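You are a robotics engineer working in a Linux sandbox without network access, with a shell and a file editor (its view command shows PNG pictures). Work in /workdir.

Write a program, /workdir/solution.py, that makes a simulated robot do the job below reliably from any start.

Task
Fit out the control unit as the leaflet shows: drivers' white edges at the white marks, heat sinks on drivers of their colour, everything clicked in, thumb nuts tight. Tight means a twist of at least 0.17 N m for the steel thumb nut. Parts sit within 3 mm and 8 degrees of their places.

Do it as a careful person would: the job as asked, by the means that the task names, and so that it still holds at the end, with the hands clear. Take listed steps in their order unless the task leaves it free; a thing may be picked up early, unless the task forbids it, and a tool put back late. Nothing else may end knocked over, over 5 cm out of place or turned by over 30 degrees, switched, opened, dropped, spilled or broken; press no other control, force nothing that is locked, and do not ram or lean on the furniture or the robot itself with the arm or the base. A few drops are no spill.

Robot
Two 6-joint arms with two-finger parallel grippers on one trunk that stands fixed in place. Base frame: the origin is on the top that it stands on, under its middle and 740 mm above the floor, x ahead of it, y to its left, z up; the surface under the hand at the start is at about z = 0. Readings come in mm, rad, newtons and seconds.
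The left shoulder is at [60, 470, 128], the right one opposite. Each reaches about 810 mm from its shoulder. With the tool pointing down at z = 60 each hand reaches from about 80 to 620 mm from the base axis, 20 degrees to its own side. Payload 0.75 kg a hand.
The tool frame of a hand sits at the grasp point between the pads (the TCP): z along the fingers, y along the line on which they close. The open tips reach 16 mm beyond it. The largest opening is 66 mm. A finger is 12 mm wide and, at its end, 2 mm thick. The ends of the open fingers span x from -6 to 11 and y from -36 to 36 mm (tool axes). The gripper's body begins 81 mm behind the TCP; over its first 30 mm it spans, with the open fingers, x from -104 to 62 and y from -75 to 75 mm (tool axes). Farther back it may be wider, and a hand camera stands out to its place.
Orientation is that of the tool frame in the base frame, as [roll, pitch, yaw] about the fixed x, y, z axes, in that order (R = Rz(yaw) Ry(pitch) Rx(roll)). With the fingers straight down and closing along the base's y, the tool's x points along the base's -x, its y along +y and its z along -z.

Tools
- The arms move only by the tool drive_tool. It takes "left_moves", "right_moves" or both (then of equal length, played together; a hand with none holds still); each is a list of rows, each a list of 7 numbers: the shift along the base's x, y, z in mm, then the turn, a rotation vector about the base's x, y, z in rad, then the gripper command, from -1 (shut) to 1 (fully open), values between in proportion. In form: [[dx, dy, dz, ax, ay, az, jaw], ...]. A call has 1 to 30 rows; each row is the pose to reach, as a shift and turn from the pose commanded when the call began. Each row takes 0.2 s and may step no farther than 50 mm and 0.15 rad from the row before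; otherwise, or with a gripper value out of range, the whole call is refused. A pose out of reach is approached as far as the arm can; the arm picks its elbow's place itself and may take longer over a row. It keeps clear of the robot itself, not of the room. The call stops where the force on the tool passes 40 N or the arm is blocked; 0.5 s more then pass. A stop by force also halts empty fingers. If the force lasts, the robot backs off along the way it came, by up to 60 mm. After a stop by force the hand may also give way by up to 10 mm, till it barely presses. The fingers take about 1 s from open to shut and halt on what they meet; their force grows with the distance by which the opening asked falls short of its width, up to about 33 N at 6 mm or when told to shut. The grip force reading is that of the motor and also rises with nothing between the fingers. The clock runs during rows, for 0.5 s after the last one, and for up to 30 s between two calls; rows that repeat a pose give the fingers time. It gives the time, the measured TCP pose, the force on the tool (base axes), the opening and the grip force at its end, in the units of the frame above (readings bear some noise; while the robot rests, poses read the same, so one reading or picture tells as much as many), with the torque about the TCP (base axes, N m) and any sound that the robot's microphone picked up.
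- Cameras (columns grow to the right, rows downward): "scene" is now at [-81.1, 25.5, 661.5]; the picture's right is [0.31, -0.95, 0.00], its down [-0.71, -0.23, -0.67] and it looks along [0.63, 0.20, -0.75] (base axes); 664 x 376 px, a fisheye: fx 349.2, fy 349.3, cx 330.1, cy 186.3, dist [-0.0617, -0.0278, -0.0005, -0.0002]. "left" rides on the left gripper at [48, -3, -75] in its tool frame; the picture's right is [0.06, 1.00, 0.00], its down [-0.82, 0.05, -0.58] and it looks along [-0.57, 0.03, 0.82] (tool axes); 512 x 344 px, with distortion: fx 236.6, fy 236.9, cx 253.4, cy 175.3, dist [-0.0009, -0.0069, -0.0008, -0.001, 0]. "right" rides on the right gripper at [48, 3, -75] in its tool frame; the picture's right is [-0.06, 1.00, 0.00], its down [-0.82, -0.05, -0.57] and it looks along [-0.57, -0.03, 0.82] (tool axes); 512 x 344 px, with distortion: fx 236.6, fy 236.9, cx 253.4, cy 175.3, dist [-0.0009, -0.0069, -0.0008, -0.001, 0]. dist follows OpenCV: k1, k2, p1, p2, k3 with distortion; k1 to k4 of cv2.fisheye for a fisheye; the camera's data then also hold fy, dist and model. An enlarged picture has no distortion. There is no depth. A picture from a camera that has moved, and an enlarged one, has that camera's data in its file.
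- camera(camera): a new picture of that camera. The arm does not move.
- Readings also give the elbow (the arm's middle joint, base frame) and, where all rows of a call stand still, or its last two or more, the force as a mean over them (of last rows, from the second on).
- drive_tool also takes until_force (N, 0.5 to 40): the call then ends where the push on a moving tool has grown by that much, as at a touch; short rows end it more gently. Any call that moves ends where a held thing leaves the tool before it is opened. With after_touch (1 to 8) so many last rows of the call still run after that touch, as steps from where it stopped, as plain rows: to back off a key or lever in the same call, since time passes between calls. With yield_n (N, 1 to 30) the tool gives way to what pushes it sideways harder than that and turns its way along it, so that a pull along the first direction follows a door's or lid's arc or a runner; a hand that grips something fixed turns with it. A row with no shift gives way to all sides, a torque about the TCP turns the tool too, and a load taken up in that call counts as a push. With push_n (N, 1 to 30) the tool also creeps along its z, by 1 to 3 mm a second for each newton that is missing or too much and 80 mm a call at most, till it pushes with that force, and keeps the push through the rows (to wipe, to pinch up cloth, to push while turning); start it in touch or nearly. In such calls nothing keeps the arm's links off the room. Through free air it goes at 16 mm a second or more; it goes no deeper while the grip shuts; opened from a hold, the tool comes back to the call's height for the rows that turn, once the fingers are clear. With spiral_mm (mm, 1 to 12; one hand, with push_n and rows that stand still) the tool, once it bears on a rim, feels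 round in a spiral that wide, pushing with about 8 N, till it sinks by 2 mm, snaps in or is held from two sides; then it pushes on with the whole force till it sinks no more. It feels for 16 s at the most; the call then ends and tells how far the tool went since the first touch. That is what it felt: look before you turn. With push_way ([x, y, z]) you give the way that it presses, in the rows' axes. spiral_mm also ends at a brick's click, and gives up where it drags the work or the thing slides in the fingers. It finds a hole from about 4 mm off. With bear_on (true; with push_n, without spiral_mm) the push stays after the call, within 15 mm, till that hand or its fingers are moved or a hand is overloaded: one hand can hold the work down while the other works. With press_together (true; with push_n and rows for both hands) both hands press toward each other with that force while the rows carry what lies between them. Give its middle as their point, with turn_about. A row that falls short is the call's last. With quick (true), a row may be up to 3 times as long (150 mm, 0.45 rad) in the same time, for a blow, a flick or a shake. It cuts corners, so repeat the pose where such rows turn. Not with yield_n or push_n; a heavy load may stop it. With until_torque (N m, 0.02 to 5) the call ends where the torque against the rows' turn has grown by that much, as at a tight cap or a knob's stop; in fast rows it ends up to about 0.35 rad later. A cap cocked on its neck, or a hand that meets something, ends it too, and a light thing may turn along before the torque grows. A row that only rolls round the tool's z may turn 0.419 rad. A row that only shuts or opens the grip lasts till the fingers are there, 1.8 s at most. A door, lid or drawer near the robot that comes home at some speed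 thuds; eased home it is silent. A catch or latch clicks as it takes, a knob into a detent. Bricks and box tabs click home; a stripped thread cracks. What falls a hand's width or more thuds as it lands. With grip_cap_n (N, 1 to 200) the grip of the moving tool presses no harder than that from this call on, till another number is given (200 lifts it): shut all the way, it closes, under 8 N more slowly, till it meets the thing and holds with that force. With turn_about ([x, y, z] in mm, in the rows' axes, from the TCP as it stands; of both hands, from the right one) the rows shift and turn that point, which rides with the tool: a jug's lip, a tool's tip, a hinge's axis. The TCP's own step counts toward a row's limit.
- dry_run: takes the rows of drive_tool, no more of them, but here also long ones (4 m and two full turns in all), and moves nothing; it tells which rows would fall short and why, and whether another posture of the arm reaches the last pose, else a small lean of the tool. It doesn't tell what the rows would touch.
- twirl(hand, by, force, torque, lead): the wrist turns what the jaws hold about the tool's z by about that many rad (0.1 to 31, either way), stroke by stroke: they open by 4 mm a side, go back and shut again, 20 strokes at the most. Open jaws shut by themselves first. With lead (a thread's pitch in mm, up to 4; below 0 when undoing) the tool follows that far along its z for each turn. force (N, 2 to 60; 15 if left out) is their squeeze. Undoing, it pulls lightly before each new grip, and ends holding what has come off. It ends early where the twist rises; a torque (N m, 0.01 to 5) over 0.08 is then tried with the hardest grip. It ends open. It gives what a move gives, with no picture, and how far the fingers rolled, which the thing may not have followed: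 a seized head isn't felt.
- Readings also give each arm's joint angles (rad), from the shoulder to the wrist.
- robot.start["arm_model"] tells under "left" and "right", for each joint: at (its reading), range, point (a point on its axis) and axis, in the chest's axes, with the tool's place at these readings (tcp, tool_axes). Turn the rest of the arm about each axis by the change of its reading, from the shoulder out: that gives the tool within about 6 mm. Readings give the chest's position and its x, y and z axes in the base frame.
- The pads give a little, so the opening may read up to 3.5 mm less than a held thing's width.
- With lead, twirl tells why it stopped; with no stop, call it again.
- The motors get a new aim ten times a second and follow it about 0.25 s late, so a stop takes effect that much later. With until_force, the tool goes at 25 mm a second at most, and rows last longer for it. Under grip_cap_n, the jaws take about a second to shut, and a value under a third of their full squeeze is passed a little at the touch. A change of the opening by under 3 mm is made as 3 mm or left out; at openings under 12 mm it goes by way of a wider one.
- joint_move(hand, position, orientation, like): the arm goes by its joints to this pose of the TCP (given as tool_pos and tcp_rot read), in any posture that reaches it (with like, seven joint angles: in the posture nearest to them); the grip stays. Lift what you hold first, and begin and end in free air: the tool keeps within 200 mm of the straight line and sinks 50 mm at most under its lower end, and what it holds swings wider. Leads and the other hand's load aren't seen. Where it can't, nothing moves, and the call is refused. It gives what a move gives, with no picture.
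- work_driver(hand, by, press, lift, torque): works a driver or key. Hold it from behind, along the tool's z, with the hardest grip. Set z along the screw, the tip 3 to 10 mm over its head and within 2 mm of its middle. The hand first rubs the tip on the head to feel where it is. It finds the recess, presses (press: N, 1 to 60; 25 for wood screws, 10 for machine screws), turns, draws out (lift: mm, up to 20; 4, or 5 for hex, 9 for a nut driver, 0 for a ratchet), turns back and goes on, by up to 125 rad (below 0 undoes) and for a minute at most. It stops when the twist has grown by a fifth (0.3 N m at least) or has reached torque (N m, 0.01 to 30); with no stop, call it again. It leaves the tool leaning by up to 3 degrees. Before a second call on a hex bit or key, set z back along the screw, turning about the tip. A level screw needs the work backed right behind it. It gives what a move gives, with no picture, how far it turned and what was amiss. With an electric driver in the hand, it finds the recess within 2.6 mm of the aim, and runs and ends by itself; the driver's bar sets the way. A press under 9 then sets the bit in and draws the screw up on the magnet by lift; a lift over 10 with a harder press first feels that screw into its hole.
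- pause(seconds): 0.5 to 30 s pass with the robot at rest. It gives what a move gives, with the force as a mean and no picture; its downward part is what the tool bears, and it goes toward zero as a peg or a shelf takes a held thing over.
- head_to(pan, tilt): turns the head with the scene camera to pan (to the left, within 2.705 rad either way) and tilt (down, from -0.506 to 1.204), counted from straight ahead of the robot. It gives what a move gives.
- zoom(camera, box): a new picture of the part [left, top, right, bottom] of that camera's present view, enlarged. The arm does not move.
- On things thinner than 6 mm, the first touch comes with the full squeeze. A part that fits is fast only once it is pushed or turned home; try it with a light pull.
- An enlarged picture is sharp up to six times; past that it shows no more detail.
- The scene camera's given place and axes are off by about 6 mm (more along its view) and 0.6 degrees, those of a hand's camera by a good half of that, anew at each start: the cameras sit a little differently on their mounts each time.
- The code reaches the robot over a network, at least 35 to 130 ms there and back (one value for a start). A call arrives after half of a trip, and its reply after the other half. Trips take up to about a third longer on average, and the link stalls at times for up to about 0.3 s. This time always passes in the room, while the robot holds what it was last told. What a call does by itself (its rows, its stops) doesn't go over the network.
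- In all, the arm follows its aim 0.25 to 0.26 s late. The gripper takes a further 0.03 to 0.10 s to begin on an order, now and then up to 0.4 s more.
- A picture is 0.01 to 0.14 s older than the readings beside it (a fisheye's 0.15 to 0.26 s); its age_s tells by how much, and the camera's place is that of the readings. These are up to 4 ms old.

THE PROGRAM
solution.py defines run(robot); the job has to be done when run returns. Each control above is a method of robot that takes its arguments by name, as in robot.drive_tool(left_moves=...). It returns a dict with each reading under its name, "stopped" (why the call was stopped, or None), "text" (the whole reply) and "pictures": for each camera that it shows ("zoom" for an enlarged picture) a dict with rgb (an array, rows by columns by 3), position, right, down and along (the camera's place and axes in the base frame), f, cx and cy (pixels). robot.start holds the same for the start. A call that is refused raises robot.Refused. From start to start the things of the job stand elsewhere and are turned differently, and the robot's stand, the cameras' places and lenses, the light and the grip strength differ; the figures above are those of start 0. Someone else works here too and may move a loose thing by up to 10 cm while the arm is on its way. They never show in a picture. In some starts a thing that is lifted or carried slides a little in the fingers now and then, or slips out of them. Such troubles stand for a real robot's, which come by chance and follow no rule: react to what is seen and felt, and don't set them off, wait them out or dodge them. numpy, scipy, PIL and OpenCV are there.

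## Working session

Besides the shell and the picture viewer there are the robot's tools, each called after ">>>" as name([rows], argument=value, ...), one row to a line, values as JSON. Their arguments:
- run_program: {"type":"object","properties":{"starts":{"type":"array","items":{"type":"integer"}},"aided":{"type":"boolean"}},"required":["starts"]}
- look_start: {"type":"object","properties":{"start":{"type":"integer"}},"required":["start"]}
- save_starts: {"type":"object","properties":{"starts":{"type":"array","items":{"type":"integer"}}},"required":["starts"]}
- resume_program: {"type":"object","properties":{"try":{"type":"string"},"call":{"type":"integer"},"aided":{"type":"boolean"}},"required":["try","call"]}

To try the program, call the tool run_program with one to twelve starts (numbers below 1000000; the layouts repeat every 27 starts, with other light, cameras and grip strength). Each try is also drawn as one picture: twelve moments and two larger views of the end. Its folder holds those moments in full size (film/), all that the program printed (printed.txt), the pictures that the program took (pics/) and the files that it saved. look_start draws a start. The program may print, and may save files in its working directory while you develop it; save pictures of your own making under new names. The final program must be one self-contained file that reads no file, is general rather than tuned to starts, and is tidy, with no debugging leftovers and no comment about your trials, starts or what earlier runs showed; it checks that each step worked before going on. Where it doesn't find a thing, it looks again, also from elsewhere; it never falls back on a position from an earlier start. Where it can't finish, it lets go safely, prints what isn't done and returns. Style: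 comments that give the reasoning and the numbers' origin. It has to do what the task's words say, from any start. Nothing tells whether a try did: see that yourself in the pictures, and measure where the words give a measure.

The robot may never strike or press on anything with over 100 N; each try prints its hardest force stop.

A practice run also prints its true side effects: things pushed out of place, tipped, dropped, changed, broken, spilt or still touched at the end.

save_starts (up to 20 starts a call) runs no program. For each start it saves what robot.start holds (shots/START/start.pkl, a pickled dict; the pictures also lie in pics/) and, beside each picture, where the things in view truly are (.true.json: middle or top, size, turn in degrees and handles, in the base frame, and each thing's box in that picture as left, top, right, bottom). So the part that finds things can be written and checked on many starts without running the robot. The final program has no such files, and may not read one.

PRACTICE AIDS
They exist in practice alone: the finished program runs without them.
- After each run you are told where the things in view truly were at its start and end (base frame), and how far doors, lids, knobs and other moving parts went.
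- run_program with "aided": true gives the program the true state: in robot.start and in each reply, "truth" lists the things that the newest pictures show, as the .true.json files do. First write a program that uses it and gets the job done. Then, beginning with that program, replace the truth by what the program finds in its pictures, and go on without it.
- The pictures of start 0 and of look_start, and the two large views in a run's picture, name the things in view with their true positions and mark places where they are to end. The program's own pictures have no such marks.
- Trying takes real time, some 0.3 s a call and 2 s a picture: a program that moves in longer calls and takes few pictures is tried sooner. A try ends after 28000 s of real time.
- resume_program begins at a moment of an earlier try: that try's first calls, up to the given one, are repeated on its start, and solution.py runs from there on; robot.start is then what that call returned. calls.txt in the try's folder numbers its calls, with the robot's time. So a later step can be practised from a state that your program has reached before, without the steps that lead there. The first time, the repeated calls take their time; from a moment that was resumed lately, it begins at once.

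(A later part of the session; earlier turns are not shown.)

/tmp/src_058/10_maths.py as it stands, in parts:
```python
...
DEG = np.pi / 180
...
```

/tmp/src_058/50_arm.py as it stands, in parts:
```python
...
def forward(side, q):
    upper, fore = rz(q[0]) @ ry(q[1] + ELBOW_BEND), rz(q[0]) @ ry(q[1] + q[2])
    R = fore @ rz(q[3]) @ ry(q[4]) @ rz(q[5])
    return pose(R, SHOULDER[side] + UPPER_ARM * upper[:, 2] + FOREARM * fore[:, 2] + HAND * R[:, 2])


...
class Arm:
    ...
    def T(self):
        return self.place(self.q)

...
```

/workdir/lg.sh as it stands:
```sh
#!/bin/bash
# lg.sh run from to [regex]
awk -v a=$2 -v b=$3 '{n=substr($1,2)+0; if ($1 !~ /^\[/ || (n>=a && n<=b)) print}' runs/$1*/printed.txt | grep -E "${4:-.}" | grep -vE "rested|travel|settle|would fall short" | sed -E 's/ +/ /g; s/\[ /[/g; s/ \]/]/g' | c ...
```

View /workdir/m.png

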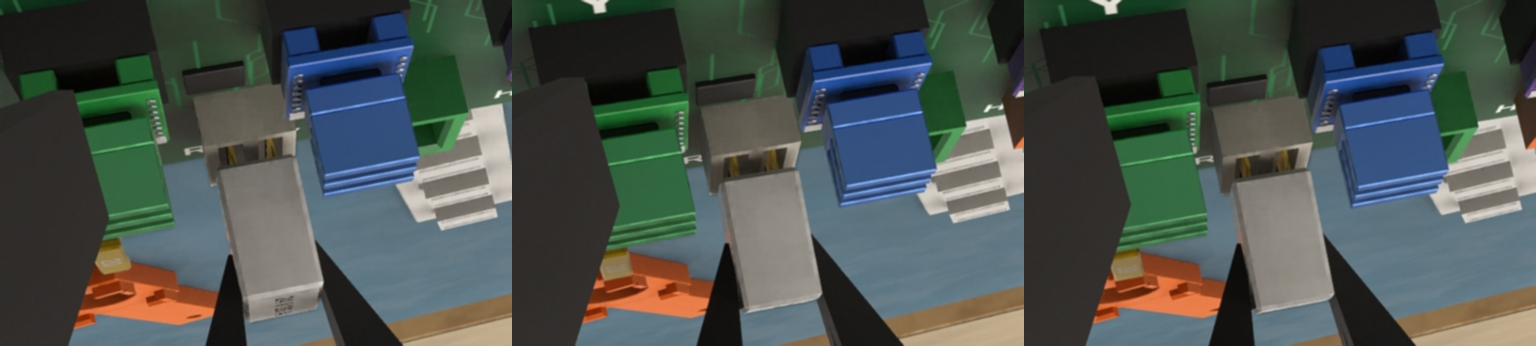

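```bash
cd /workdir && cat > dev/t35.py <<'EOF'
import re,glob,sys,numpy as np
n=lambda s:[float(x) for x in re.findall(r'-?\d+\.?\d*',s)]
kind=sys.argv[2]
for f in sorted(glob.glob(f'runs/{sys.argv[1]}_*/printed.txt')):
    cur=None; out=''; last=None
    for l in open(f).read().split('\n'):
        if not l.startswith('['): continue
        w=l.split()
        if len(w)<2: continue
        if w[1]=='PLAN': cur=w[3]
        if cur!=kind: continue
        a=n(l)
        if w[1]=='height':
            if not out: out=f'{f.split("/")[1][9:]:>2} [{int(a[0])}] ({a[1]:.1f},{a[2]:.1f})'
            out+=(' |' if last and a[0]-last>2 else '')+f' {a[3]:.1f}'+('*' if np.hypot(a[1],a[2])>2.6 else ''); last=a[0]
        elif out and w[1]=='press': out+='p'
        elif out and w[1]=='HEARD': out+=' '+w[2].upper()
        elif out and w[1]=='unit' and np.hypot(a[3],a[4])>2: out+=f' U{np.hypot(a[3],a[4]):.0f}'
        elif out and w[1]=='seated': out+=f' <z{a[5]:.1f} t{np.hypot(a[6],a[7]):.0f}>' if a[1]>.4 else ' <none>'
        elif out and w[1] in('TROUBLE','CHECKPOINT'): print(out,'T!' if w[1]=='TROUBLE' else ''); out=''; last=None
EOF
python3 dev/t35.py '05[68]' relay; python3 dev/t35.py '058' fuse
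```

```text
 0 [612] (-0.5,0.7) 6.3 6.2 4.5 4.1 2.8 2.2ppp SNAPp <z1.0 t2> 
 2 [1164] (-0.1,-0.3) 6.7 6.1 4.6 4.1 2.9* 0.8*ppp SNAPp U7 <z1.5 t4>pp <z1.2 t6> 
 4 [750] (-0.1,-0.1) 6.6 5.8 4.3 3.6 2.9 1.9pp SNAPp <z1.5 t3> 
 6 [967] (-0.2,-0.0) 6.8 6.6 5.6 | 6.5 6.4 6.0 | 6.8 6.8 5.8 | 6.7 6.6 5.5 5.3 4.7* 3.7 2.5pp SNAPp <z1.6 t4> 
 7 [903] (0.0,-0.2) 6.9 6.1 4.4 3.7 3.0 1.9*ppppp <z3.0 t9>pppp SNAP <z1.8 t6> 
 8 [1303] (-0.2,0.6) 6.7 6.6 4.8 4.3 3.8 2.4pp SNAPp <z1.7 t2> 
 9 [723] (-0.1,-0.5) 6.5 6.3 4.5 4.2 3.4 2.9 1.9pppppp <z3.7 t7>ppp SNAPp <z0.9 t3> 
10 [794] (0.3,-0.9) 6.2 6.0 5.4 | 5.8 5.7 5.2 | 5.3 5.3 5.1* | 5.3 5.3 5.0 | 5.2 5.2 4.8 | 5.2 5.2 5.1 | 5.3 5.2 5.1 T!
10 [876] (-0.2,-0.8) 6.5 6.2 5.7 | 6.7 6.5 5.5 5.3 4.7 4.2 3.4 2.5ppp SNAPp <z2.0 t4>pp <z1.2 t3> 
11 [686] (0.1,-1.1) 5.6 5.6 4.2 4.0 2.6pppp SNAPp <z1.8 t5>pp <z1.5 t3> 
12 [1262] (-0.6,1.2) 5.7 5.7 5.1 | 5.1 5.1 4.8 | 5.1 5.2 4.8 | 5.0 5.0 4.8 | 5.3* 5.3* 5.0* | 5.1 5.2 4.7 | 5.3 5.3 4.9 T!
12 [1345] (0.2,-0.0) 6.4 6.4 6.0 | 6.8 6.5 5.9 | 6.8 6.8 6.0* | 7.8 7.8 6.3* 6.2* 6.1* 5.9* 0.5*ppppp U6 <none>pppp <none>ppppp <none>pppp <none> T!
12 [1481] (-0.1,0.2) 6.7 6.5 4.6 4.2 3.6 3.1 1.6ppppp <z2.2 t5>ppp SNAPp <z1.8 t5> 
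13 [772] (-0.5,-0.2) 5.8 5.5 4.2 3.9 3.1 2.5pppp SNAPp <z1.8 t7>pp <z1.1 t3> 
14 [652] (-0.3,-0.5) 6.0 5.5 3.4 2.8 1.5*ppppp <z2.1 t6>ppp <z2.0 t5>p SNAPp <z1.6 t5> 
15 [962] (-0.0,0.4) 6.2 6.1 5.1 4.7 3.9 3.4 2.4ppppp <z3.5 t4>ppp SNAPp <z1.6 t5> 
16 [1050] (-0.3,0.4) 6.5 5.9 4.0 2.8 1.3ppp SNAPp <z0.6 t1> 
17 [757] (0.3,0.3) 5.7 5.4 4.6 | 4.5 4.4 3.8 | 4.3* 4.2* 3.6* | 3.8* 3.8* 2.5ppppp U5 <z3.5 t5>pp SNAPp <z1.7 t4> 
18 [832] (-0.2,0.6) 5.4 5.1 2.9 2.0*ppppp U2 <z3.3 t11> T!
19 [997] (-0.0,-1.2) 5.3 5.1 3.8 2.9 1.4*ppppp <z2.7 t9>ppp <z2.7 t8>pppp <z3.3 t3>ppp <z2.7 t8> T!
19 [1097] (0.5,0.4) 6.2 6.0 4.9 4.4 2.7* 1.4*ppppp <z2.6 t7>pppp SNAP <z1.0 t4> 
28 [810] (-0.1,-0.2) 6.5 6.0 5.0 | 6.1 6.0 4.8 4.5 3.9 3.3 2.4pppp SNAPp <z1.2 t3> 
35 [1261] (0.2,-0.1) 5.5 5.1 3.3* 3.1* 2.9* 2.7* 2.4*ppppp <z3.8 t10>pppp <z3.6 t6>ppppp <z4.4 t8>pppp <z4.3 t9> T!
35 [1365] (0.2,0.2) 6.5 6.4 5.0 4.0 2.6 1.8*ppppp <z2.6 t6>pp SNAPp <z1.6 t4> 
10 [592] (0.1,-0.3) 5.7 5.2 4.0 3.7 2.6 2.5ppp SNAPp <z0.3 t2> 
10 [658] (0.0,-0.2) 5.7 5.2 4.0 3.6 2.7 1.7pp SNAPp <z0.6 t3> 
10 [734] (-0.4,-0.1) 4.8 4.4 2.8 1.7ppp SNAPp <z0.2 t3> 
11 [510] (-0.0,-0.4) 6.1 5.7 3.4 2.9 2.6pp SNAPp <z0.3 t1> 
11 [573] (-0.1,-0.7) 6.5 6.2 4.3 3.6 2.9 2.6 2.1ppp SNAPp <z-0.0 t0> 
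11 [636] (-0.0,-0.5) 5.4 4.5 2.9 1.5pp SNAPp <z0.3 t2> 
12 [631] (-0.1,0.3) 6.2 5.7 4.2 4.1 3.4 3.3 2.7 2.4pp SNAPp <z0.4 t1> 
12 [716] (0.6,1.4) 11.9 12.0 11.6* | 11.5 11.5 11.3 | 15.6* 15.6* 11.4* 11.3* 11.3* 11.2* 10.8* 10.7* 10.5* 10.4*ppp T!
12 [781] (0.3,1.2) 12.5 12.5 12.2* | 12.2 12.2 5.9* 5.6* 5.0* 3.9* 1.5*pppp U5 <none>pppp <none>ppppp <none>pppp <none> T!
12 [938] (0.5,0.9) 14.7 14.7 8.5* 8.5* 5.7* 2.1*pppp U8 <none>pppp <none>ppppp <none>ppppp <none> T!
12 [1052] (0.3,-0.7) 6.0 5.7 4.9 | 4.8* 4.8* 3.9* 3.3* 3.0* 2.8* 2.2*pppp U6 <z2.8 t6>pp SNAPp <z0.4 t2> 
12 [1180] (-0.5,0.4) 6.4 5.2 3.4 2.6ppp SNAPp <z0.3 t2> 
13 [573] (-0.0,-0.1) 5.6 5.0 4.0 | 5.4 4.9 3.7 3.6 2.6 2.5ppp SNAPp <z0.9 t3> 
13 [645] (-0.2,0.3) 6.0 5.2 3.9 3.7 2.8 2.6 2.1ppp SNAPp <z0.4 t1> 
13 [710] (-0.0,-0.2) 5.4 4.7 2.9 1.9ppp SNAPp <z0.4 t1> 
14 [447] (-0.1,0.5) 6.3 6.0 4.5 3.6 SNAP 0.9 <z0.9 t1> 
14 [507] (0.9,0.1) 6.6 6.5 4.1 3.6 3.3 2.4pp SNAPp <z0.2 t1> 
14 [594] (0.2,0.2) 5.0 4.4 2.5pp SNAPp <z-0.0 t0> 
15 [624] (-0.3,-0.6) 6.2 5.8 4.8 4.7 4.5 3.0 2.5ppp SNAPp <z0.2 t0> 
15 [688] (-0.1,0.9) 6.6 6.4 4.8 4.2 3.9 3.6 2.6 1.5ppp SNAPp <z0.3 t2> 
15 [753] (-0.2,-0.6) 6.7 5.8 4.6 4.5 3.8 3.5 2.5*ppppp SNAP U3 <z0.4 t1>pppp <z-0.4 t1>ppppp <z-0.6 t0>pppp <z-0.3 t1> T!
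15 [875] (0.1,0.5) 6.6 6.1 4.4 4.0 3.4 3.1 2.5pppp SNAPp <z0.8 t3> 
16 [733] (-0.6,0.5) 5.5 5.0 3.7 2.9 SNAP 0.9 <z0.4 t1> 
16 [802] (-0.9,0.1) 6.1 5.7 3.4 3.3 3.0 2.8 SNAP 0.1* U10 <z0.5 t1> 
16 [867] (0.0,-0.7) 4.9 4.9 3.2 2.3ppp SNAPp <z0.3 t4> 
17 [538] (-0.2,0.8) 5.7 4.7 3.1 2.5pppp SNAPp <z0.5 t2> 
17 [602] (-0.5,0.0) 6.5 5.9 4.2 3.0 2.8 2.6 2.5ppp SNAPp <z-0.1 t1> 
17 [691] (-0.6,-0.4) 7.5 6.9 5.1 5.0 4.2 4.1 2.3*pp SNAPp U7 <z0.2 t2> 
18 [644] (0.0,-0.6) 5.6 5.4 4.5 | 6.5 5.4 4.3 4.1 2.8 2.6 2.3pp SNAPp <z0.2 t1> 
18 [713] (0.3,-0.3) 5.7 4.9 3.3 3.0 1.3pppp SNAPp <z0.1 t1> 
18 [775] (0.1,-0.0) 5.8 4.4 2.9 2.5ppp SNAPp <z0.1 t1> 
19 [522] (0.3,-0.3) 6.4 6.2 5.1 4.5* 3.2* 2.8* 2.1*ppppp U9 <z2.4 t2>pppp <none>ppp <none>ppp <none> T!
19 [647] (-0.2,-0.2) 6.9 6.2 4.8 4.5* 4.2* 3.8* 3.2* 2.7* 1.9*ppp U15 <z9.3 t2> T!
19 [720] (-0.2,-0.3) 6.6 6.2 3.8 2.1*ppppp <none>pppp SNAPp <z0.3 t1> 
19 [880] (-0.1,0.8) 6.6 6.1 3.9 3.1 2.6 1.2 SNAPp <z-0.0 t0> 
19 [934] (0.2,-0.6) 5.6 4.5 2.6pppp SNAPp <z0.3 t1> 
28 [570] (0.1,0.4) 6.2 5.7 4.2 4.0 3.4 3.3 SNAP 0.3 <z0.6 t3> 
28 [635] (0.0,0.8) 6.1 6.1 5.7 | 6.4 6.3 4.8 4.6 4.3 4.1 3.9 3.4 3.1 2.7ppp SNAPp <z0.9 t3> 
28 [715] (-0.1,0.4) 4.4 4.4 2.8 1.5pp SNAPp <z0.3 t0> 
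35 [699] (0.8,0.6) 5.2 4.7 3.4 SNAP 0.3 <z0.3 t0> 
35 [831] (-0.2,0.7) 5.7 5.4 3.5 2.8 1.9ppppp <z10.2 t1> T!
35 [1136] (0.2,0.1) 4.9 3.7 1.9pppp SNAPp <z0.5 t2> 
```

```bash
cd /workdir && W=120 ./lg.sh 058_start19 520 750 '^\[' | grep -vE "trim|before|giver|given|rack|miss|see red fuse 24|height" | head -100; grep -A3 -E "^\[(53[0-9]|54[0-6])\]" runs/058_start19/printed.txt | grep -E "settle|trim" | cut -c1-100
```

```text
[521] unit 0.87 465 [-0.07 -0.05 -0.12 -0.07 -0.06 0.02] z -0.36
[521] held red fuse 0.65 160 [-0.09 -0.37 -0.22 -0.73 1.01 0.36] opening 3.8
[530] press 8 [4.2, -10.0, 12.5] [297.11 -125.67 56.17]
[531] press 13 [5.2, -12.6, 15.3] [297.1 -125.68 56.18]
[532] press 18 [3.6, -5.8, 15.2] [297.01 -125.66 56.08]
[533] press 22 [5.8, -9.4, 22.7] [296.07 -124.48 55.68]
[534] press 26 [5.8, -11.5, 23.4] [294.79 -121.98 53.79]
[534] sounds []
[538] unit 0.86 384 [-1.25 8.46 0.2 0.3 0.03 -3.56] z -0.18
[538] seated red fuse 0.5 282 [-0.02 0.98 2.39 -1.89 -0.24 2.]
[547] press 8 [-1.0, 4.6, 8.6] [294.57 -121.19 67.73]
[548] press 14 [8.3, -15.0, 19.3] [293.85 -119.9 67.13]
[549] press 20 [8.4, -18.7, 26.5] [291.65 -116.73 66.32]
[550] press 26 [3.8, -7.6, 29.7] [287.08 -109.12 63.52]
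[551] STOPPED drive_tool stopped in row 3 (left hand): the force on the tool passed its limit at 51 N (the readings are 
[556] unit 0.8 410 [-0.29 -0.11 -0.19 -0.17 0.02 0.15] z -0.38
[556] seated red fuse 0.16 284 [-0.38 0.15 -0.31 0.18 1.14 2.48]
[563] press 8 [-3.3, 7.7, 7.8] [293.17 -118.29 54.02]
[564] press 14 [2.4, -3.3, 16.5] [292.43 -116.98 53.92]
[565] press 20 [2.1, -2.0, 23.6] [288.79 -111.31 51.72]
[566] STOPPED drive_tool stopped in row 3 (left hand): the force on the tool passed its limit at 40 N (the readings are 
[571] unit 0.78 345 [-0.14 0.2 0.24 -0.04 -0.09 0.18] z -0.13
[571] seated red fuse 0.09 291 [-0.47 0.02 -0.18 -0.09 1.11 1.34]
[578] press 8 [5.2, -12.3, 15.6] [292.68 -119.68 53.23]
[579] press 14 [5.3, -10.9, 15.9] [292.32 -119.36 53.24]
[580] press 20 [9.9, -22.2, 22.5] [292.24 -119.29 53.25]
[581] STOPPED drive_tool stopped in row 2 (left hand): the force on the tool passed its limit at 40 N (the readings are 
[586] unit 0.83 426 [-0.25 0. -0.22 0.06 0.06 -0.11] z -0.35
[586] seated red fuse 0.14 278 [-0.51 0.37 -0.74 -0.16 1.61 1.38]
[586] TROUBLE the red fuse has not clicked in
[589] PLAN red fuse 3 right 0 0.0 0.1 right 0.0 0.1
[596] PLAN red fuse 3 right 1 22.88 28.37 left 2.88 6.38
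[601] see red fuse 300 0.72 1.43 [268.13 -122.16 42.01] moved [0.2 0.16 -0.14] tilt 20.41
[604] see red fuse 1 0.7 1.24 [268.51 -122.16 41.94] moved [0.38 0. -0.07] tilt 20.31
[613] at part [-1.52 -0.44 1.16 -0.65 -0.06 0.8] [-0.5, -7.8, 3.9]
[614] shut 17.5 31.1 [-1.41 -0.22 1.21 -0.65 -0.06 0.8]
[616] held red fuse 0.71 355 [0.88 0.28 0.16 0.57 -2.31 -0.64] opening 17.5
[619] held red fuse 0.7 351 [1.51 0.14 -0.77 -0.15 -3.32 -0.41] opening 17.5
[629] at part [-0.29 1.1 0.29 -0.23 -0.88 0.22] [-5.9, 6.0, 1.5]
[630] shut 4.1 31.5 [-0.47 0.11 1.37 -0. -0.95 0.]
[634] held red fuse 0.74 166 [-1.11 0.04 0.66 0.43 -0.45 -0.32] opening 3.8
[640] unit 0.89 441 [0.36 0.18 0.13 -0.09 -0.02 0.09] z -0.22
[640] held red fuse 0.68 148 [-1.23 -0.46 0.76 -1.1 -0.58 0.67] opening 3.8
[646] unit 0.88 467 [0.18 0.09 -0.09 -0.02 -0.01 0.02] z -0.31
[646] held red fuse 0.64 156 [-1. -0.13 0.28 0.59 -0.08 0.13] opening 3.8
[657] press 8 [6.4, -17.5, 13.9] [284.37 -105.53 55.13]
[658] press 13 [10.0, -24.3, 17.6] [284.28 -105.52 55.13]
[659] press 18 [11.0, -27.6, 21.2] [283.83 -105. 54.94]
[659] sounds []
[663] unit 0.83 297 [1.06 14.98 0.37 0.19 0.01 -5.09] z 0.02
[663] seated red fuse 0.51 300 [-0.22 1.9 9.31 -1.84 -0.65 2.45]
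[663] TROUBLE the red fuse has not clicked in
[666] PLAN red fuse 3 right 0 0.0 0.19 right 0.0 0.09
[674] see red fuse 300 0.56 1.39 [282.9 -103.36 60.66] moved [0.51 -2.61 -3.65] tilt 2.3
[674] see red fuse 1 0.0 1.29 [284.19 -108.95 73.21] moved [1.8 -8.2 8.9] tilt 11.33
[678] see red fuse 1 0.58 1.27 [284.54 -107.96 67.86] moved [1.64 -4.6 7.2] tilt 3.14
[678] see red fuse 300 0.6 1.21 [284.56 -108.02 67.77] moved [1.66 -4.67 7.11] tilt 5.51
[680] see red fuse 1 0.56 1.27 [283.34 -105.67 68.17] moved [-1.2 2.29 0.31] tilt 2.72
[680] see red fuse 300 0.54 1.26 [283.88 -106.95 66.96] moved [-0.66 1.01 -0.89] tilt 35.71
[682] see red fuse 1 0.57 1.26 [283.44 -106.48 69.09] moved [0.11 -0.81 0.92] tilt 3.04
[682] see red fuse 300 0.57 1.19 [284.33 -108.49 68.93] moved [0.99 -2.82 0.76] tilt 6.81
[688] at part [-0.91 0.84 0.89 0.51 0.72 0.14] [-1.2, -2.4, 1.0]
[689] shut 0.0 23.9 [-1.09 0.98 1. 0.45 0.64 0.19]
[691] TROUBLE the fingers shut to 0.0 mm on the red fuse
[694] PLAN red fuse 3 right 0 0.0 0.37 right 0.0 0.09
[699] see red fuse 300 0.57 1.36 [284.76 -106.6 54.77] moved [1.31 -0.12 -14.32] tilt 20.39
[699] see red fuse 1 0.62 1.36 [282.64 -100.62 68.62] moved [-0.8 5.86 -0.47] tilt 5.18
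[703] see red fuse 1 0.6 1.43 [282.66 -100.43 64.11] moved [0.02 0.19 -4.5] tilt 5.76
[703] see red fuse 300 0.56 1.43 [282.66 -100.56 63.45] moved [0.01 0.06 -5.17] tilt 7.5
[705] at part [0.75 0.24 -0.2 0.41 -0.6 0.15] [0.7, 0.9, 3.4]
[706] shut 3.8 30.9 [0.82 -0.6 0.37 0.47 -0.52 0.2]
[708] held red fuse 0.55 145 [-0.15 -0.25 0.52 0.54 2. -0.03] opening 3.8
[708] held again 0.63 124 [1.06 0.07 -4.51 -0.43 3.84 -2.29]
[714] unit 0.77 427 [-0.59 0.13 -0.1 -0.01 -0.08 0.02] z -0.08
[714] held red fuse 0.47 140 [0.16 -0.22 -0.17 0.38 1.67 -0.45] opening 3.8
[714] held again 0.61 115 [1.8 0.98 -3.65 3.86 -0.35 0.63]
[719] unit 0.8 481 [0.08 -0.05 -0.01 0.04 0.03 -0.01] z -0.09
[719] held red fuse 0.6 125 [-0.46 0.04 0.13 0.83 1.63 -0.28] opening 3.8
[725] press 8 [1.4, 0.9, 15.5] [283.93 -107.76 60.16]
[726] press 13 [1.5, 2.2, 19.7] [284.02 -107.86 59.86]
[727] press 18 [4.1, 3.8, 18.0] [283.74 -108.32 59.35]
[728] press 22 [5.8, 5.4, 28.3] [284.12 -108.73 58.75]
[729] press 26 [6.9, 8.3, 26.8] [284.01 -108.79 57.74]
[729] sounds []
[733] unit 0.76 408 [-0.02 -0.48 0.03 0. -0.02 -0.19] z -0.06
[733] seated red fuse 0.35 360 [-0.11 -0.32 0.41 -0.99 1.39 0.1]
[744] press 8 [0.7, 1.9, 15.4] [284.39 -100.63 68.88]
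[745] press 14 [-0.1, 1.2, 18.8] [284.39 -100.63 68.88]
[746] press 20 [0.5, 1.9, 24.2] [284.8 -100.44 68.78]
[747] press 26 [-1.3, -1.3, 24.3] [284.69 -100.45 68.68]
[748] HEARD snap
[748] press 32 [-2.5, 3.3, 29.5] [279.72 -99.26 64.19]
[541]     settle [-0.62  0.31  0.27] [ 0.04 -0.14  0.34]
[541]     trim [ 2.35 -6.29  5.86]
[542]     trim [-0.05 -9.23  5.33]
[543]     trim [-3.32  0.06  5.28]
[544]     trim [-5.23 -0.49  5.51]
[545]     trim [-0.99 -0.24  5.52]
```

```bash
cd /workdir && cat > dev/t35.py <<'EOF'
exec(open('/workdir/dev/common.py').read())
import re
n=lambda s:[float(x) for x in re.findall(r'-?\d+\.?\d*',s)]
kind=sys.argv[2]; short=len(sys.argv)>3
for f in sorted(glob.glob(f'runs/{sys.argv[1]}_*/printed.txt')):
    cur=None; out=''; last=None
    try: M={m[0]:m for m in pickle.load(open(f[:-11]+'dev.pkl','rb'))['moves']}
    except OSError: continue
    for l in open(f).read().split('\n'):
        if not l.startswith('['): continue
        w=l.split()
        if len(w)<2: continue
        if w[1]=='PLAN': cur=w[3]
        if cur not in kind.split(','): continue
        a=n(l)
        if w[1]=='height':
            if not out:
                m=M[int(a[0])]; T=forward(m[1],m[3]+m[6]); tilt=np.arccos(-T[2,2])/DEG
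                out=f'{f.split("/")[1][9:]:>2} {cur[:2]} [{int(a[0])}] {m[1][0]} tilt{tilt:.0f} el{m[3][2]:.2f} ({a[1]:.1f},{a[2]:.1f})'
            out+=(' |' if last and a[0]-last>2 else '')+f' {a[3]:.1f}'+('*' if np.hypot(a[1],a[2])>2.6 else ''); last=a[0]
        elif out and w[1]=='press': out+='p'
        elif out and w[1]=='HEARD': out+=' '+w[2].upper()
        elif out and w[1]=='unit' and np.hypot(a[3],a[4])>2: out+=f' U{np.hypot(a[3],a[4]):.0f}'
        elif out and w[1]=='seated': out+=f' <z{a[5]:.1f} t{np.hypot(a[6],a[7]):.0f}>' if a[1]>.4 else ' <none>'
        elif out and w[1] in('TROUBLE','CHECKPOINT'):
            if not short or tilt>10 or m[3][2]<.9 or 'U' in out or w[1]=='TROUBLE' or '|' in out: print(out[:170],'T!' if w[1]=='TROUBLE' else '')
            out=''; last=None
EOF
python3 dev/t35.py '05[68]' relay,fuse,block s | cut -c1-150 | grep -v "^12"; echo; python3 dev/t35.py '058' driver,sink,fan s | grep -E "U|T!|\|"
```

```text
 1 bl [1384] l tilt0 el1.57 (-0.9,-0.7) 6.9 6.9 1.4*pp SNAPp U5 <z1.3 t1> 
 2 fu [1102] l tilt1 el1.56 (-0.1,-0.1) 5.9 5.3 3.7 3.5 3.1 2.7 1.0ppp SNAPp U2 <z0.1 t1> 
 2 re [1164] l tilt1 el1.41 (-0.1,-0.3) 6.7 6.1 4.6 4.1 2.9* 0.8*ppp SNAPp U7 <z1.5 t4>pp <z1.2 t6> 
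 4 fu [552] l tilt1 el1.58 (0.1,0.8) 6.3 5.8 4.9 | 6.4 6.2 4.6 4.3 2.9 2.7 1.4pp SNAPp <z0.5 t1> 
 4 bl [865] l tilt1 el0.83 (0.6,-0.1) 6.7 6.7 1.6pp SNAPp <z0.4 t0> 
 6 fu [842] l tilt0 el1.53 (0.0,-0.5) 6.3 5.4 5.0 | 6.2 6.1 4.8 4.8 3.6 1.5pp SNAPp <z0.2 t0> 
 6 fu [907] r tilt33 el0.68 (0.1,-0.1) 6.8 6.5 3.3 3.1 2.2*pppp SNAPp U12 <z0.1 t2> 
 6 re [967] l tilt2 el1.49 (-0.2,-0.0) 6.8 6.6 5.6 | 6.5 6.4 6.0 | 6.8 6.8 5.8 | 6.7 6.6 5.5 5.3 4.7* 3.7 2.5pp SNAPp <z1.6 t4> 
 7 fu [676] l tilt1 el1.76 (-0.4,-0.7) 6.8 6.0 5.3 | 6.3 6.0 4.7 4.6 4.2 3.6 3.1 2.8 SNAP 0.2 <z-0.1 t0> 
 8 bl [1425] r tilt6 el0.59 (0.5,1.2) 7.8 5.0pp SNAPp <z0.2 t1> 
 9 bl [857] l tilt1 el0.90 (-0.6,-0.2) 6.4 6.5 1.4p SNAPp <z0.0 t1> 
10 re [794] l tilt1 el1.64 (0.3,-0.9) 6.2 6.0 5.4 | 5.8 5.7 5.2 | 5.3 5.3 5.1* | 5.3 5.3 5.0 | 5.2 5.2 4.8 | 5.2 5.2 5.1 | 5.3 5.2 5.1 T!
10 re [876] l tilt0 el1.66 (-0.2,-0.8) 6.5 6.2 5.7 | 6.7 6.5 5.5 5.3 4.7 4.2 3.4 2.5ppp SNAPp <z2.0 t4>pp <z1.2 t3> 
11 bl [764] l tilt1 el0.71 (0.0,0.6) 6.2 6.2 0.9ppp SNAPp <z0.4 t0> 
11 bl [819] l tilt9 el0.78 (0.1,-0.0) 2.2 2.2ppp SNAPp <z0.5 t0> 
13 fu [573] l tilt2 el1.51 (-0.0,-0.1) 5.6 5.0 4.0 | 5.4 4.9 3.7 3.6 2.6 2.5ppp SNAPp <z0.9 t3> 
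14 re [652] l tilt1 el0.71 (-0.3,-0.5) 6.0 5.5 3.4 2.8 1.5*ppppp <z2.1 t6>ppp <z2.0 t5>p SNAPp <z1.6 t5> 
15 fu [753] l tilt2 el1.91 (-0.2,-0.6) 6.7 5.8 4.6 4.5 3.8 3.5 2.5*ppppp SNAP U3 <z0.4 t1>pppp <z-0.4 t1>ppppp <z-0.6 t0>pppp <z-0.3 t1> T!
16 fu [733] l tilt3 el0.80 (-0.6,0.5) 5.5 5.0 3.7 2.9 SNAP 0.9 <z0.4 t1> 
16 fu [802] l tilt2 el0.94 (-0.9,0.1) 6.1 5.7 3.4 3.3 3.0 2.8 SNAP 0.1* U10 <z0.5 t1> 
16 bl [1121] l tilt2 el1.40 (-0.5,-0.2) 6.3 6.2 0.7*pp SNAPp U4 <z0.2 t0> 
17 fu [691] l tilt1 el1.25 (-0.6,-0.4) 7.5 6.9 5.1 5.0 4.2 4.1 2.3*pp SNAPp U7 <z0.2 t2> 
17 re [757] l tilt1 el1.06 (0.3,0.3) 5.7 5.4 4.6 | 4.5 4.4 3.8 | 4.3* 4.2* 3.6* | 3.8* 3.8* 2.5ppppp U5 <z3.5 t5>pp SNAPp <z1.7 t4> 
17 bl [1056] l tilt8 el0.68 (-0.7,0.8) 6.9 6.8 1.6p SNAPp <z0.2 t1> 
18 fu [644] l tilt1 el1.91 (0.0,-0.6) 5.6 5.4 4.5 | 6.5 5.4 4.3 4.1 2.8 2.6 2.3pp SNAPp <z0.2 t1> 
18 re [832] r tilt24 el0.69 (-0.2,0.6) 5.4 5.1 2.9 2.0*ppppp U2 <z3.3 t11> T!
19 fu [522] l tilt25 el0.76 (0.3,-0.3) 6.4 6.2 5.1 4.5* 3.2* 2.8* 2.1*ppppp U9 <z2.4 t2>pppp <none>ppp <none>ppp <none> T!
19 fu [647] l tilt26 el0.93 (-0.2,-0.2) 6.9 6.2 4.8 4.5* 4.2* 3.8* 3.2* 2.7* 1.9*ppp U15 <z9.3 t2> T!
19 fu [934] l tilt17 el0.81 (0.2,-0.6) 5.6 4.5 2.6pppp SNAPp <z0.3 t1> 
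19 re [997] l tilt16 el0.71 (-0.0,-1.2) 5.3 5.1 3.8 2.9 1.4*ppppp <z2.7 t9>ppp <z2.7 t8>pppp <z3.3 t3>ppp <z2.7 t8> T!
19 bl [1179] l tilt25 el0.89 (0.4,-0.3) 6.2 1.4pp SNAPp <z0.5 t0> 
19 bl [1237] l tilt25 el0.81 (0.5,-0.9) 6.8 6.8 1.1pp SNAPp <z0.7 t0> 
28 fu [635] l tilt2 el1.31 (0.0,0.8) 6.1 6.1 5.7 | 6.4 6.3 4.8 4.6 4.3 4.1 3.9 3.4 3.1 2.7ppp SNAPp <z0.9 t3> 
28 re [810] l tilt1 el1.42 (-0.1,-0.2) 6.5 6.0 5.0 | 6.1 6.0 4.8 4.5 3.9 3.3 2.4pppp SNAPp <z1.2 t3> 
35 fu [831] l tilt3 el2.10 (-0.2,0.7) 5.7 5.4 3.5 2.8 1.9ppppp <z10.2 t1> T!
35 re [1261] l tilt6 el2.02 (0.2,-0.1) 5.5 5.1 3.3* 3.1* 2.9* 2.7* 2.4*ppppp <z3.8 t10>pppp <z3.6 t6>ppppp <z4.4 t8>pppp <z4.3 t9> T!
35 bl [1508] r tilt16 el0.55 (-1.1,-0.0) 7.1 7.1 1.0*p SNAPp U3 <z0.3 t0> 

12 dr [315] l tilt1 el1.73 (-1.0,0.1) 6.1 6.0 1.7pp SNAPp U2 <z0.3 t2> 
13 dr [179] l tilt24 el1.48 (0.2,-0.2) 4.7 2.5pp SNAPp U2 <z1.1 t1> 
16 dr [337] r tilt2 el1.32 (0.0,-0.7) 5.5 5.5 5.6 | 5.3 5.3 5.3 | 5.9 5.5 5.5 | 5.4 5.4 5.4 | 5.5 5.4 5.3 | 5.5 5.5 5.2 | 5.1 5.0 5.1 T!
16 dr [395] r tilt3 el1.32 (0.3,-0.1) 5.6 5.6 5.5 | 5.5 5.4 5.2 | 5.7 5.3 5.2 | 5.5 5.5 5.4 | 5.4 5.2 5.2 | 5.0 5.0 4.9 | 5.4 5.4 5.2 T!
18 dr [209] l tilt2 el2.00 (0.9,0.6) 5.2 5.2 1.0*pp SNAPp U3 <z1.2 t2> 
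18 si [446] l tilt18 el1.79 (1.1,0.8) -0.8 -2.5ppppp <z-1.2 t0>pppp <none>ppppp <none>pppp <none> T!
19 dr [108] r tilt16 el1.35 (0.0,0.0) 4.8 4.8 4.1 6.8 6.7 5.1* 5.0* 4.7* 4.6* 3.6* 1.5*ppppp <none>ppppp <none>pppp <none>pppp <none> T!
19 dr [207] r tilt39 el2.10 (0.6,0.3) 6.1 4.7 2.1pp SNAPp U4 <z1.5 t2> 
35 dr [197] l tilt2 el1.98 (0.5,0.1) 5.5 5.5 2.4*p SNAPp U2 <z0.9 t1> 
```

```bash
cd /workdir && W=110 ./lg.sh 058_start16 285 340 '^\[' | grep -E "held|at part|shut|PLAN|see " | head -24; echo; W=110 ./lg.sh 058_start18 415 450 '^\[' | grep -E "held|at part|shut|PLAN|see |miss" | uniq | head -20; echo; W=110 ./lg.sh 058_start19 82 135 '^\[' | grep -E "held|at part|shut|PLAN|see |height|seated" | head -34
```

```text
[286] see green driver 1 0.88 1.1 [179.8 355.68 9.93] moved [0.31 0.21 -0.84] tilt 12.42
[289] at part [0.55 -0.55 -0.37 0.87 1.84 0.08] [1.3, 1.3, 3.3]
[290] shut 24.0 30.0 [0.75 -1. 0.13 0.95 1.76 0.18]
[292] held green driver 0.31 229 [-1.52 0.16 0.73 1.18 0.96 0.28] opening 24.0
[292] held again 0.88 327 [-4.82 0.78 -0.52 4.33 9.03 0.85]
[296] held green driver 0.8 305 [-0.52 0.62 0.76 3.33 0.9 0.33] opening 24.0
[300] PLAN green driver 3 right 0 0.0 1.29 right 0.0 0.01
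[308] see green driver 24 0.84 0.68 [120.69 100.15 8.26] moved [0.49 -0.5 1.66] tilt 1.37
[311] see green driver 1 0.82 0.74 [120.94 100.65 7.41] moved [0.25 0.5 -0.84] tilt 0.46
[322] at part [-0.03 -0.58 7.51 1.06 0.44 0.03] [-0.1, 4.3, -0.5]
[323] shut 16.8 30.2 [-0.19 -0.41 5.41 0.93 0.45 0.05]
[325] held green driver 0.68 327 [0.45 0.16 0.71 0.9 -2.71 -0.09] opening 16.8
[331] held green driver 0.72 311 [-0.05 0.2 0.76 1.04 2.14 -0.15] opening 16.8
[336] held green driver 0.75 312 [0.08 0.2 0.58 0.93 2.08 -0.14] opening 16.8

[419] at part [-0.85 -0.4 -1.12 0.22 0.11 -0.14] [0.8, -0.1, 3.4]
[420] shut 12.9 30.1 [-1.9 -0.64 -0.65 0.14 -0.22 -0.11]
[422] held green sink 0.83 340 [0.49 -0.13 -1.31 -0.39 0.71 -0.16] opening 12.9
[424] miss [0.49 -3.38 -0. -3.91 -3.24 0.1] 27.65
[430] held green sink 0.53 347 [0.29 -0.06 -0.7 -0.01 -0.15 0.09] opening 12.9
[430] held again 0.54 343 [0.48 -0.11 -1.13 -0.19 0.02 0.04]
[430] miss [-0.79 -0.95 -0. 0.06 0.24 -0.1] 3.9
[433] held green sink 0.48 349 [0. -0.06 -0.04 0.05 -1. 0.21] opening 12.9
[433] held again 0.82 367 [-10.65 0.86 -2.69 2.95 18.22 -0.16]
[433] miss [2.83 0.06 0.01 -2.45 17.88 0.28] -1.67
[438] held green sink 0.41 221 [-0.79 0.42 -0.32 0.33 -0.4 -0.49] opening 12.9
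[438] held again 0.55 370 [-0.74 0.55 -0.08 1.98 -0.69 -0.28]
[438] miss [0.76 0.16 0. 2.72 -0.37 0.1] 4.46
[442] held green sink 0.24 217 [0.49 0.26 -0.05 0.9 0.37 0.17] opening 12.9
[442] held again 0.4 384 [-1.5 -0.78 -1.34 -1.03 -1.38 3.66]
[442] miss [-1.02 -0.4 -0. 0.26 0.39 0.63] 5.48
[445] held green sink 0.29 223 [-0.7 0.33 -0.17 -0.47 -0.24 -1.28] opening 12.9
[445] held again 0.41 372 [-1. 1.19 1.05 1.99 -0.46 -0.24]
[445] miss [0.94 0.86 0. 1.43 -0.26 -0.08] 5.6

[85] see red driver 24 0.68 0.72 [268.35 115.27 13.89] moved [-2.04 -0.22 6.18] tilt 3.51
[88] see red driver 1 0.79 0.73 [268.25 114.74 12.41] moved [-0.1 -0.53 -1.48] tilt 7.41
[90] see red driver 1 0.82 0.76 [268.18 114.93 12.42] moved [-0.06 0.19 0.01] tilt 7.57
[95] at part [-1.02 0.78 1.99 -0.06 0.13 0.16] [2.2, 4.3, 2.7]
[96] shut 16.8 31.2 [-1.83 0.5 4.68 0.01 -0.02 0.19]
[98] held red driver 0.75 317 [-0.25 -0.12 -0.43 -0.63 0.51 -0.39] opening 16.8
[104] held red driver 0.82 317 [-0.29 -0.2 -0.12 -0.79 -0.29 -0.42] opening 16.8
[107] held red driver 0.81 316 [-0.35 -0.21 0.02 -0.71 -0. -0.33] opening 16.8
[108] height [0. 0.03 4.81 0.13 -0.14 0.1] [-0.4, 1.2, 9.2]
[109] height [0. 0.03 4.81 0.13 -0.14 0.1] [-4.0, -7.4, 7.8]
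[110] height [0.02 -0.13 4.08 0.96 0.32 -0.63] [-1.9, -11.4, 12.0]
[112] height [1.7 0.77 6.8 1.24 -0.35 -0.57] [-4.4, -7.5, 5.6]
[113] height [1.75 0.7 6.73 1.13 -0.23 -0.62] [-5.5, -10.2, 6.8]
[114] height [1.08 4.71 5.14 2.27 0.19 -0.97] [-0.7, -0.6, 14.8]
[116] height [0.97 4.85 4.95 2.97 0.64 -1.54] [-3.6, -12.1, 12.2]
[117] height [0.91 4.98 4.73 3.84 1.1 -2.37] [0.2, -4.1, 16.2]
[118] height [0.81 5.28 4.6 4.78 1.5 -3.27] [-1.3, -9.9, 13.3]
[119] height [0.71 7.67 3.59 6.14 1.56 -4.03] [-0.8, -8.4, 14.1]
[120] height [2.92 13.07 1.5 7.89 1.27 -4.04] [5.2, 6.8, 14.1]
[129] seated red driver 0.23 370 [0.18 -0.18 0.46 2.94 0.09 -0.2]
```

```bash
cd /workdir && W=120 ./lg.sh 058_start35 1258 1330 '^\[' | grep -E "height|seated|press|HEARD" ; echo;  W=120 ./lg.sh 058_start19 997 1060 '^\[' | grep -E "seated|press|HEARD"; grep -h "seated white relay" runs/05[68]_*/printed.txt | awk '{print $5,$8,$9,$10,$11,$12,$13}' | tr -d '[]' | tr '\n' ';' | cut -c1-100 >/dev/null
```

```text
[1261] height [0.16 -0.09 5.54 0.24 -0.46 0.29] [-1.0, -0.3, 3.3]
[1262] height [-0.03 -0.52 5.13 0.16 -0.37 0.32] [-1.7, 2.6, 8.5]
[1263] height [-0.39 -3.98 3.3 -0.28 -0.14 0.1] [-0.9, 2.9, 9.8]
[1265] height [-0.15 -4.23 3.15 -0.73 -0.19 0.23] [0.8, -1.4, 15.5]
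[1266] height [-0.28 -4.23 2.93 -0.93 -0.21 0.05] [1.4, 0.7, 10.2]
[1267] height [-0.28 -4.26 2.72 -0.98 -0.23 0.07] [1.5, 0.7, 11.0]
[1268] height [-0.19 -4.11 2.42 -1.04 -0.36 0.12] [2.8, -2.4, 20.9]
[1269] press 8 [1.9, -2.7, 17.3] [201.01 155.83 68.62]
[1270] press 13 [3.2, -3.0, 21.0] [201.01 155.95 68.62]
[1271] press 18 [5.2, -3.4, 24.3] [201.09 155.92 68.51]
[1272] press 22 [5.7, -4.4, 30.9] [201.07 155.93 68.5]
[1273] press 26 [5.2, -7.4, 33.5] [201.11 156.04 68.47]
[1277] seated white relay 0.69 545 [-0.17 -0.59 3.82 9.68 0.36 0.18]
[1285] press 8 [-2.6, 3.8, 11.9] [212.51 157.04 79.9]
[1286] press 14 [-0.7, -0.3, 25.7] [212.71 157.14 79.8]
[1287] press 20 [0.3, -1.3, 31.7] [212.72 157.14 79.8]
[1288] press 26 [2.6, -5.4, 38.3] [212.94 157.16 79.72]
[1293] seated white relay 0.72 336 [-0.02 -0.72 3.59 6.27 0.19 -0.02]
[1301] press 8 [-0.6, 3.1, 14.9] [212.4 155.77 80.02]
[1302] press 14 [-2.8, 4.9, 17.1] [212.52 155.77 79.93]
[1303] press 20 [-1.5, 0.9, 25.6] [212.64 155.9 79.93]
[1304] press 26 [-0.6, -0.5, 31.5] [212.74 155.9 79.93]
[1305] press 32 [-0.3, -1.0, 37.2] [212.84 156. 79.93]
[1310] seated white relay 0.9 336 [0.04 -1.02 4.43 7.65 0.54 -0.24]
[1320] press 8 [-1.0, 3.9, 10.3] [210.67 156.81 79.7]
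[1321] press 14 [-2.3, 2.8, 15.1] [210.8 156.94 79.71]
[1322] press 20 [2.2, -3.5, 27.7] [210.9 156.9 79.71]
[1323] press 26 [1.5, -4.7, 37.9] [211. 156.98 79.66]
[1328] seated white relay 0.91 451 [0.45 -0.51 4.29 8.85 -0.63 -0.63]

[1003] press 8 [-6.9, 12.0, 6.8] [351.96 -74.71 66.71]
[1004] press 13 [-1.7, 3.6, 13.3] [351.9 -74.77 66.6]
[1005] press 18 [3.2, -6.1, 21.3] [350.91 -73.08 65.42]
[1006] press 22 [1.9, -3.6, 17.5] [350.96 -72.91 65.31]
[1007] press 26 [8.7, -16.1, 27.5] [350.96 -72.84 65.11]
[1011] seated white relay 0.68 545 [0.02 0.83 2.74 -8.55 -0.29 -1.58]
[1016] press 8 [7.4, -13.4, 16.0] [356.38 -86.23 80.79]
[1017] press 14 [7.8, -16.1, 19.7] [355.96 -85.02 80.68]
[1018] press 20 [4.5, -9.7, 25.4] [353.87 -80.01 79.65]
[1024] seated white relay 0.68 545 [-0. 0.89 2.68 -7.94 0.05 -1.59]
[1033] press 8 [-1.7, 1.5, 13.4] [355.7 -84.88 80.29]
[1034] press 14 [3.1, -7.3, 17.9] [355.21 -83.93 80.08]
[1035] press 20 [5.2, -11.8, 22.8] [353.97 -81.12 79.55]
[1036] press 26 [1.2, -4.8, 26.5] [352.06 -76.24 78.33]
[1042] seated white relay 0.74 545 [0.18 1.21 3.32 -2.86 0.37 -1.46]
[1050] press 8 [6.7, -12.6, 17.2] [354.6 -81.79 79.26]
[1051] press 14 [-0.5, 0.4, 15.2] [353.36 -79.97 78.77]
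[1052] press 20 [2.9, -4.4, 22.1] [352.58 -78.52 78.38]
[1058] seated white relay 0.66 545 [-0.06 0.8 2.74 -8.2 -1.08 -1.63]
```

```bash
cd /workdir && awk '{n=substr($1,2)+0; if (n>=828 && n<=875) print}' runs/058_start18/printed.txt | sed -E 's/ +/ /g; s/\[ /[/g' | cut -c1-150 | grep -vE "held|before|unit|trim|miss" | head -60; python3 - <<'EOF'
import pickle,numpy as np
np.set_printoptions(precision=3,suppress=True,linewidth=150)
for m in pickle.load(open('/workdir/runs/058_start18/dev.pkl','rb'))['moves']:
    if 834<=m[0]<=852 and m[1]=='right': print(m[0],m[2],m[3])
EOF
```

```text
[832] height [-0.25 0.6 5.36 -0.06 0.4 0.54] [-6.0, -15.1, 2.1]
[833] height [-0.27 0.81 5.07 -0.05 0.41 0.66] [-2.7, -8.3, 6.3]
[834] height [-0.03 -1.31 2.88 -0.97 0.1 0.73] [0.0, 3.4, 11.7]
[836] height [0.01 -3.19 2.02 -1.86 -0.09 0.86] [-3.5, -6.4, 8.1]
[837] press 8 [-4.2, -8.1, 5.4] [313.26 129.15 66.21]
[838] press 13 [1.6, 5.6, 15.2] [312.62 128.85 66.14]
[839] press 18 [-1.8, -1.1, 12.5] [311.98 127.05 64.91]
[840] press 22 [-1.8, -2.1, 14.1] [311.87 125.52 64.9 ]
[841] press 26 [-2.1, -3.9, 17.3] [311.77 121.85 64.46]
[841] sounds []
[844] rested [-0.83 -75.72 140.61 -0.12 -78.1 -3.86] 12 [1.67 -2.35 1.21 -3.78 -1.59 2.58]
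[845] seated white relay 0.76 643 [-0.24 -1.32 3.32 10.76 -2.22 1.67]
[845] travel right 1 5 22.49
[848] TROUBLE the right arm has fallen short
[849] rested [1.4 -0.09 0.06 0.02 -0.01 1.4 ] 26 [0. 0. 0. 0. 0. 0.]
[851] TROUBLE the right arm has fallen short
[852] rested [0.48 -0.38 0.6 -0.01 -0.19 0.49] 27 [0.54 -0.04 0.02 0.01 -0. 0.54]
[854] TEXT ['ar as the arm can: row 1 (row 1: joint 2, 3 at its end (1 is at the shoulder); short by 16.0 mm and 0.017 rad)']
[854] TROUBLE the right arm has fallen short
[855] rested [-0.01 1.32 -0.96 0. 1.64 0.01] 28 [0.7 -0.18 0.25 0. -0.08 0.71]
[856] TEXT ['ar as the arm can: row 1 (row 1: joint 2, 3 at its end (1 is at the shoulder); short by 23.0 mm and 0.087 rad)']
[856] TROUBLE the right arm has fallen short
[857] rested [-0. -0.28 -0.14 -0. 0.42 -0.03] 29 [0.67 0.34 -0.12 0. 0.56 0.69]
[859] TROUBLE the right arm has fallen short
[860] rested [-0.01 1.32 -0.96 0. 1.64 0.01] 30 [0.65 0.22 -0.17 0. 0.7 0.65]
[862] TROUBLE the right arm has fallen short
[863] rested [0. 0. 0. 0. 0. 0.] 31 [0.62 0.72 -0.54 0. 1.31 0.63]
[865] TROUBLE the right arm has fallen short
[866] rested [0.49 -0. 0. -0.02 0.03 0.48] 32 [0.6 0.7 -0.52 0. 1.27 0.61]
[868] TROUBLE the right arm has fallen short
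[869] rested [-0.07 -0.08 0.06 0.07 -0.11 -2.06] 33 [0.77 0.67 -0.5 -0. 1.24 0.78]
[871] STOPPED drive_tool stopped in row 7 (right hand): the arm was blocked; the commanded pose is now the measured one
[871] TROUBLE stopped in row 7 (right hand): the arm was blocked; the commanded pose is now the measured one
[872] rested [0.01 0.33 -0.23 0. -0.1 0.01] 34 [0.72 0.62 -0.47 0.02 1.16 -0.04]
[874] rested [5.86 45.24 -18.99 0.75 78.53 1.85] 1 [0. 0. 0. 0. 0. 0.]
[874] travel right 1 23 30
834 [ 1.193  0.923  0.706  0.102  1.125 -0.377] [ 1.194  0.886  0.683  0.113  1.124 -0.374]
835 [ 1.194  0.929  0.701  0.103  1.124 -0.376] [ 1.195  0.887  0.682  0.113  1.125 -0.374]
836 [ 1.195  0.93   0.696  0.092  1.14  -0.374] [ 1.196  0.894  0.667  0.103  1.146 -0.371]
837 [ 1.197  0.938  0.68   0.084  1.161 -0.371] [ 1.201  0.9    0.654  0.089  1.156 -0.367]
838 [ 1.202  0.955  0.676  0.061  1.179 -0.367] [ 1.206  0.916  0.62   0.075  1.186 -0.361]
839 [ 1.207  0.983  0.649  0.04   1.218 -0.36 ] [ 1.213  0.922  0.609  0.051  1.203 -0.354]
840 [ 1.214  0.998  0.644  0.019  1.24  -0.353] [ 1.219  0.929  0.59   0.03   1.225 -0.347]
841 [ 1.22   1.016  0.632  0.004  1.267 -0.346] [ 1.221  0.932  0.582  0.017  1.249 -0.341]
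842 [ 1.221  0.932  0.582  0.017  1.249 -0.341] [ 1.222  0.947  0.551  0.014  1.276 -0.332]
843 [ 1.221  0.932  0.582  0.017  1.249 -0.341] [ 1.222  0.947  0.582  0.014  1.242 -0.338]
844 [ 1.221  1.002  0.35   0.016  1.431 -0.33 ] [ 1.222  1.054  0.217  0.016  1.505 -0.328]
846 [ 1.194  0.958  0.409  0.11   1.292 -0.314] [ 1.197  1.145  0.054  0.105  1.478 -0.295]
847 [ 1.194  0.958  0.409  0.11   1.292 -0.314] [ 1.196  1.15   0.045  0.108  1.473 -0.295]
850 [ 1.192  1.138  0.24   0.113  1.47  -0.3  ] [ 1.194  1.196  0.016  0.119  1.546 -0.29 ]
```

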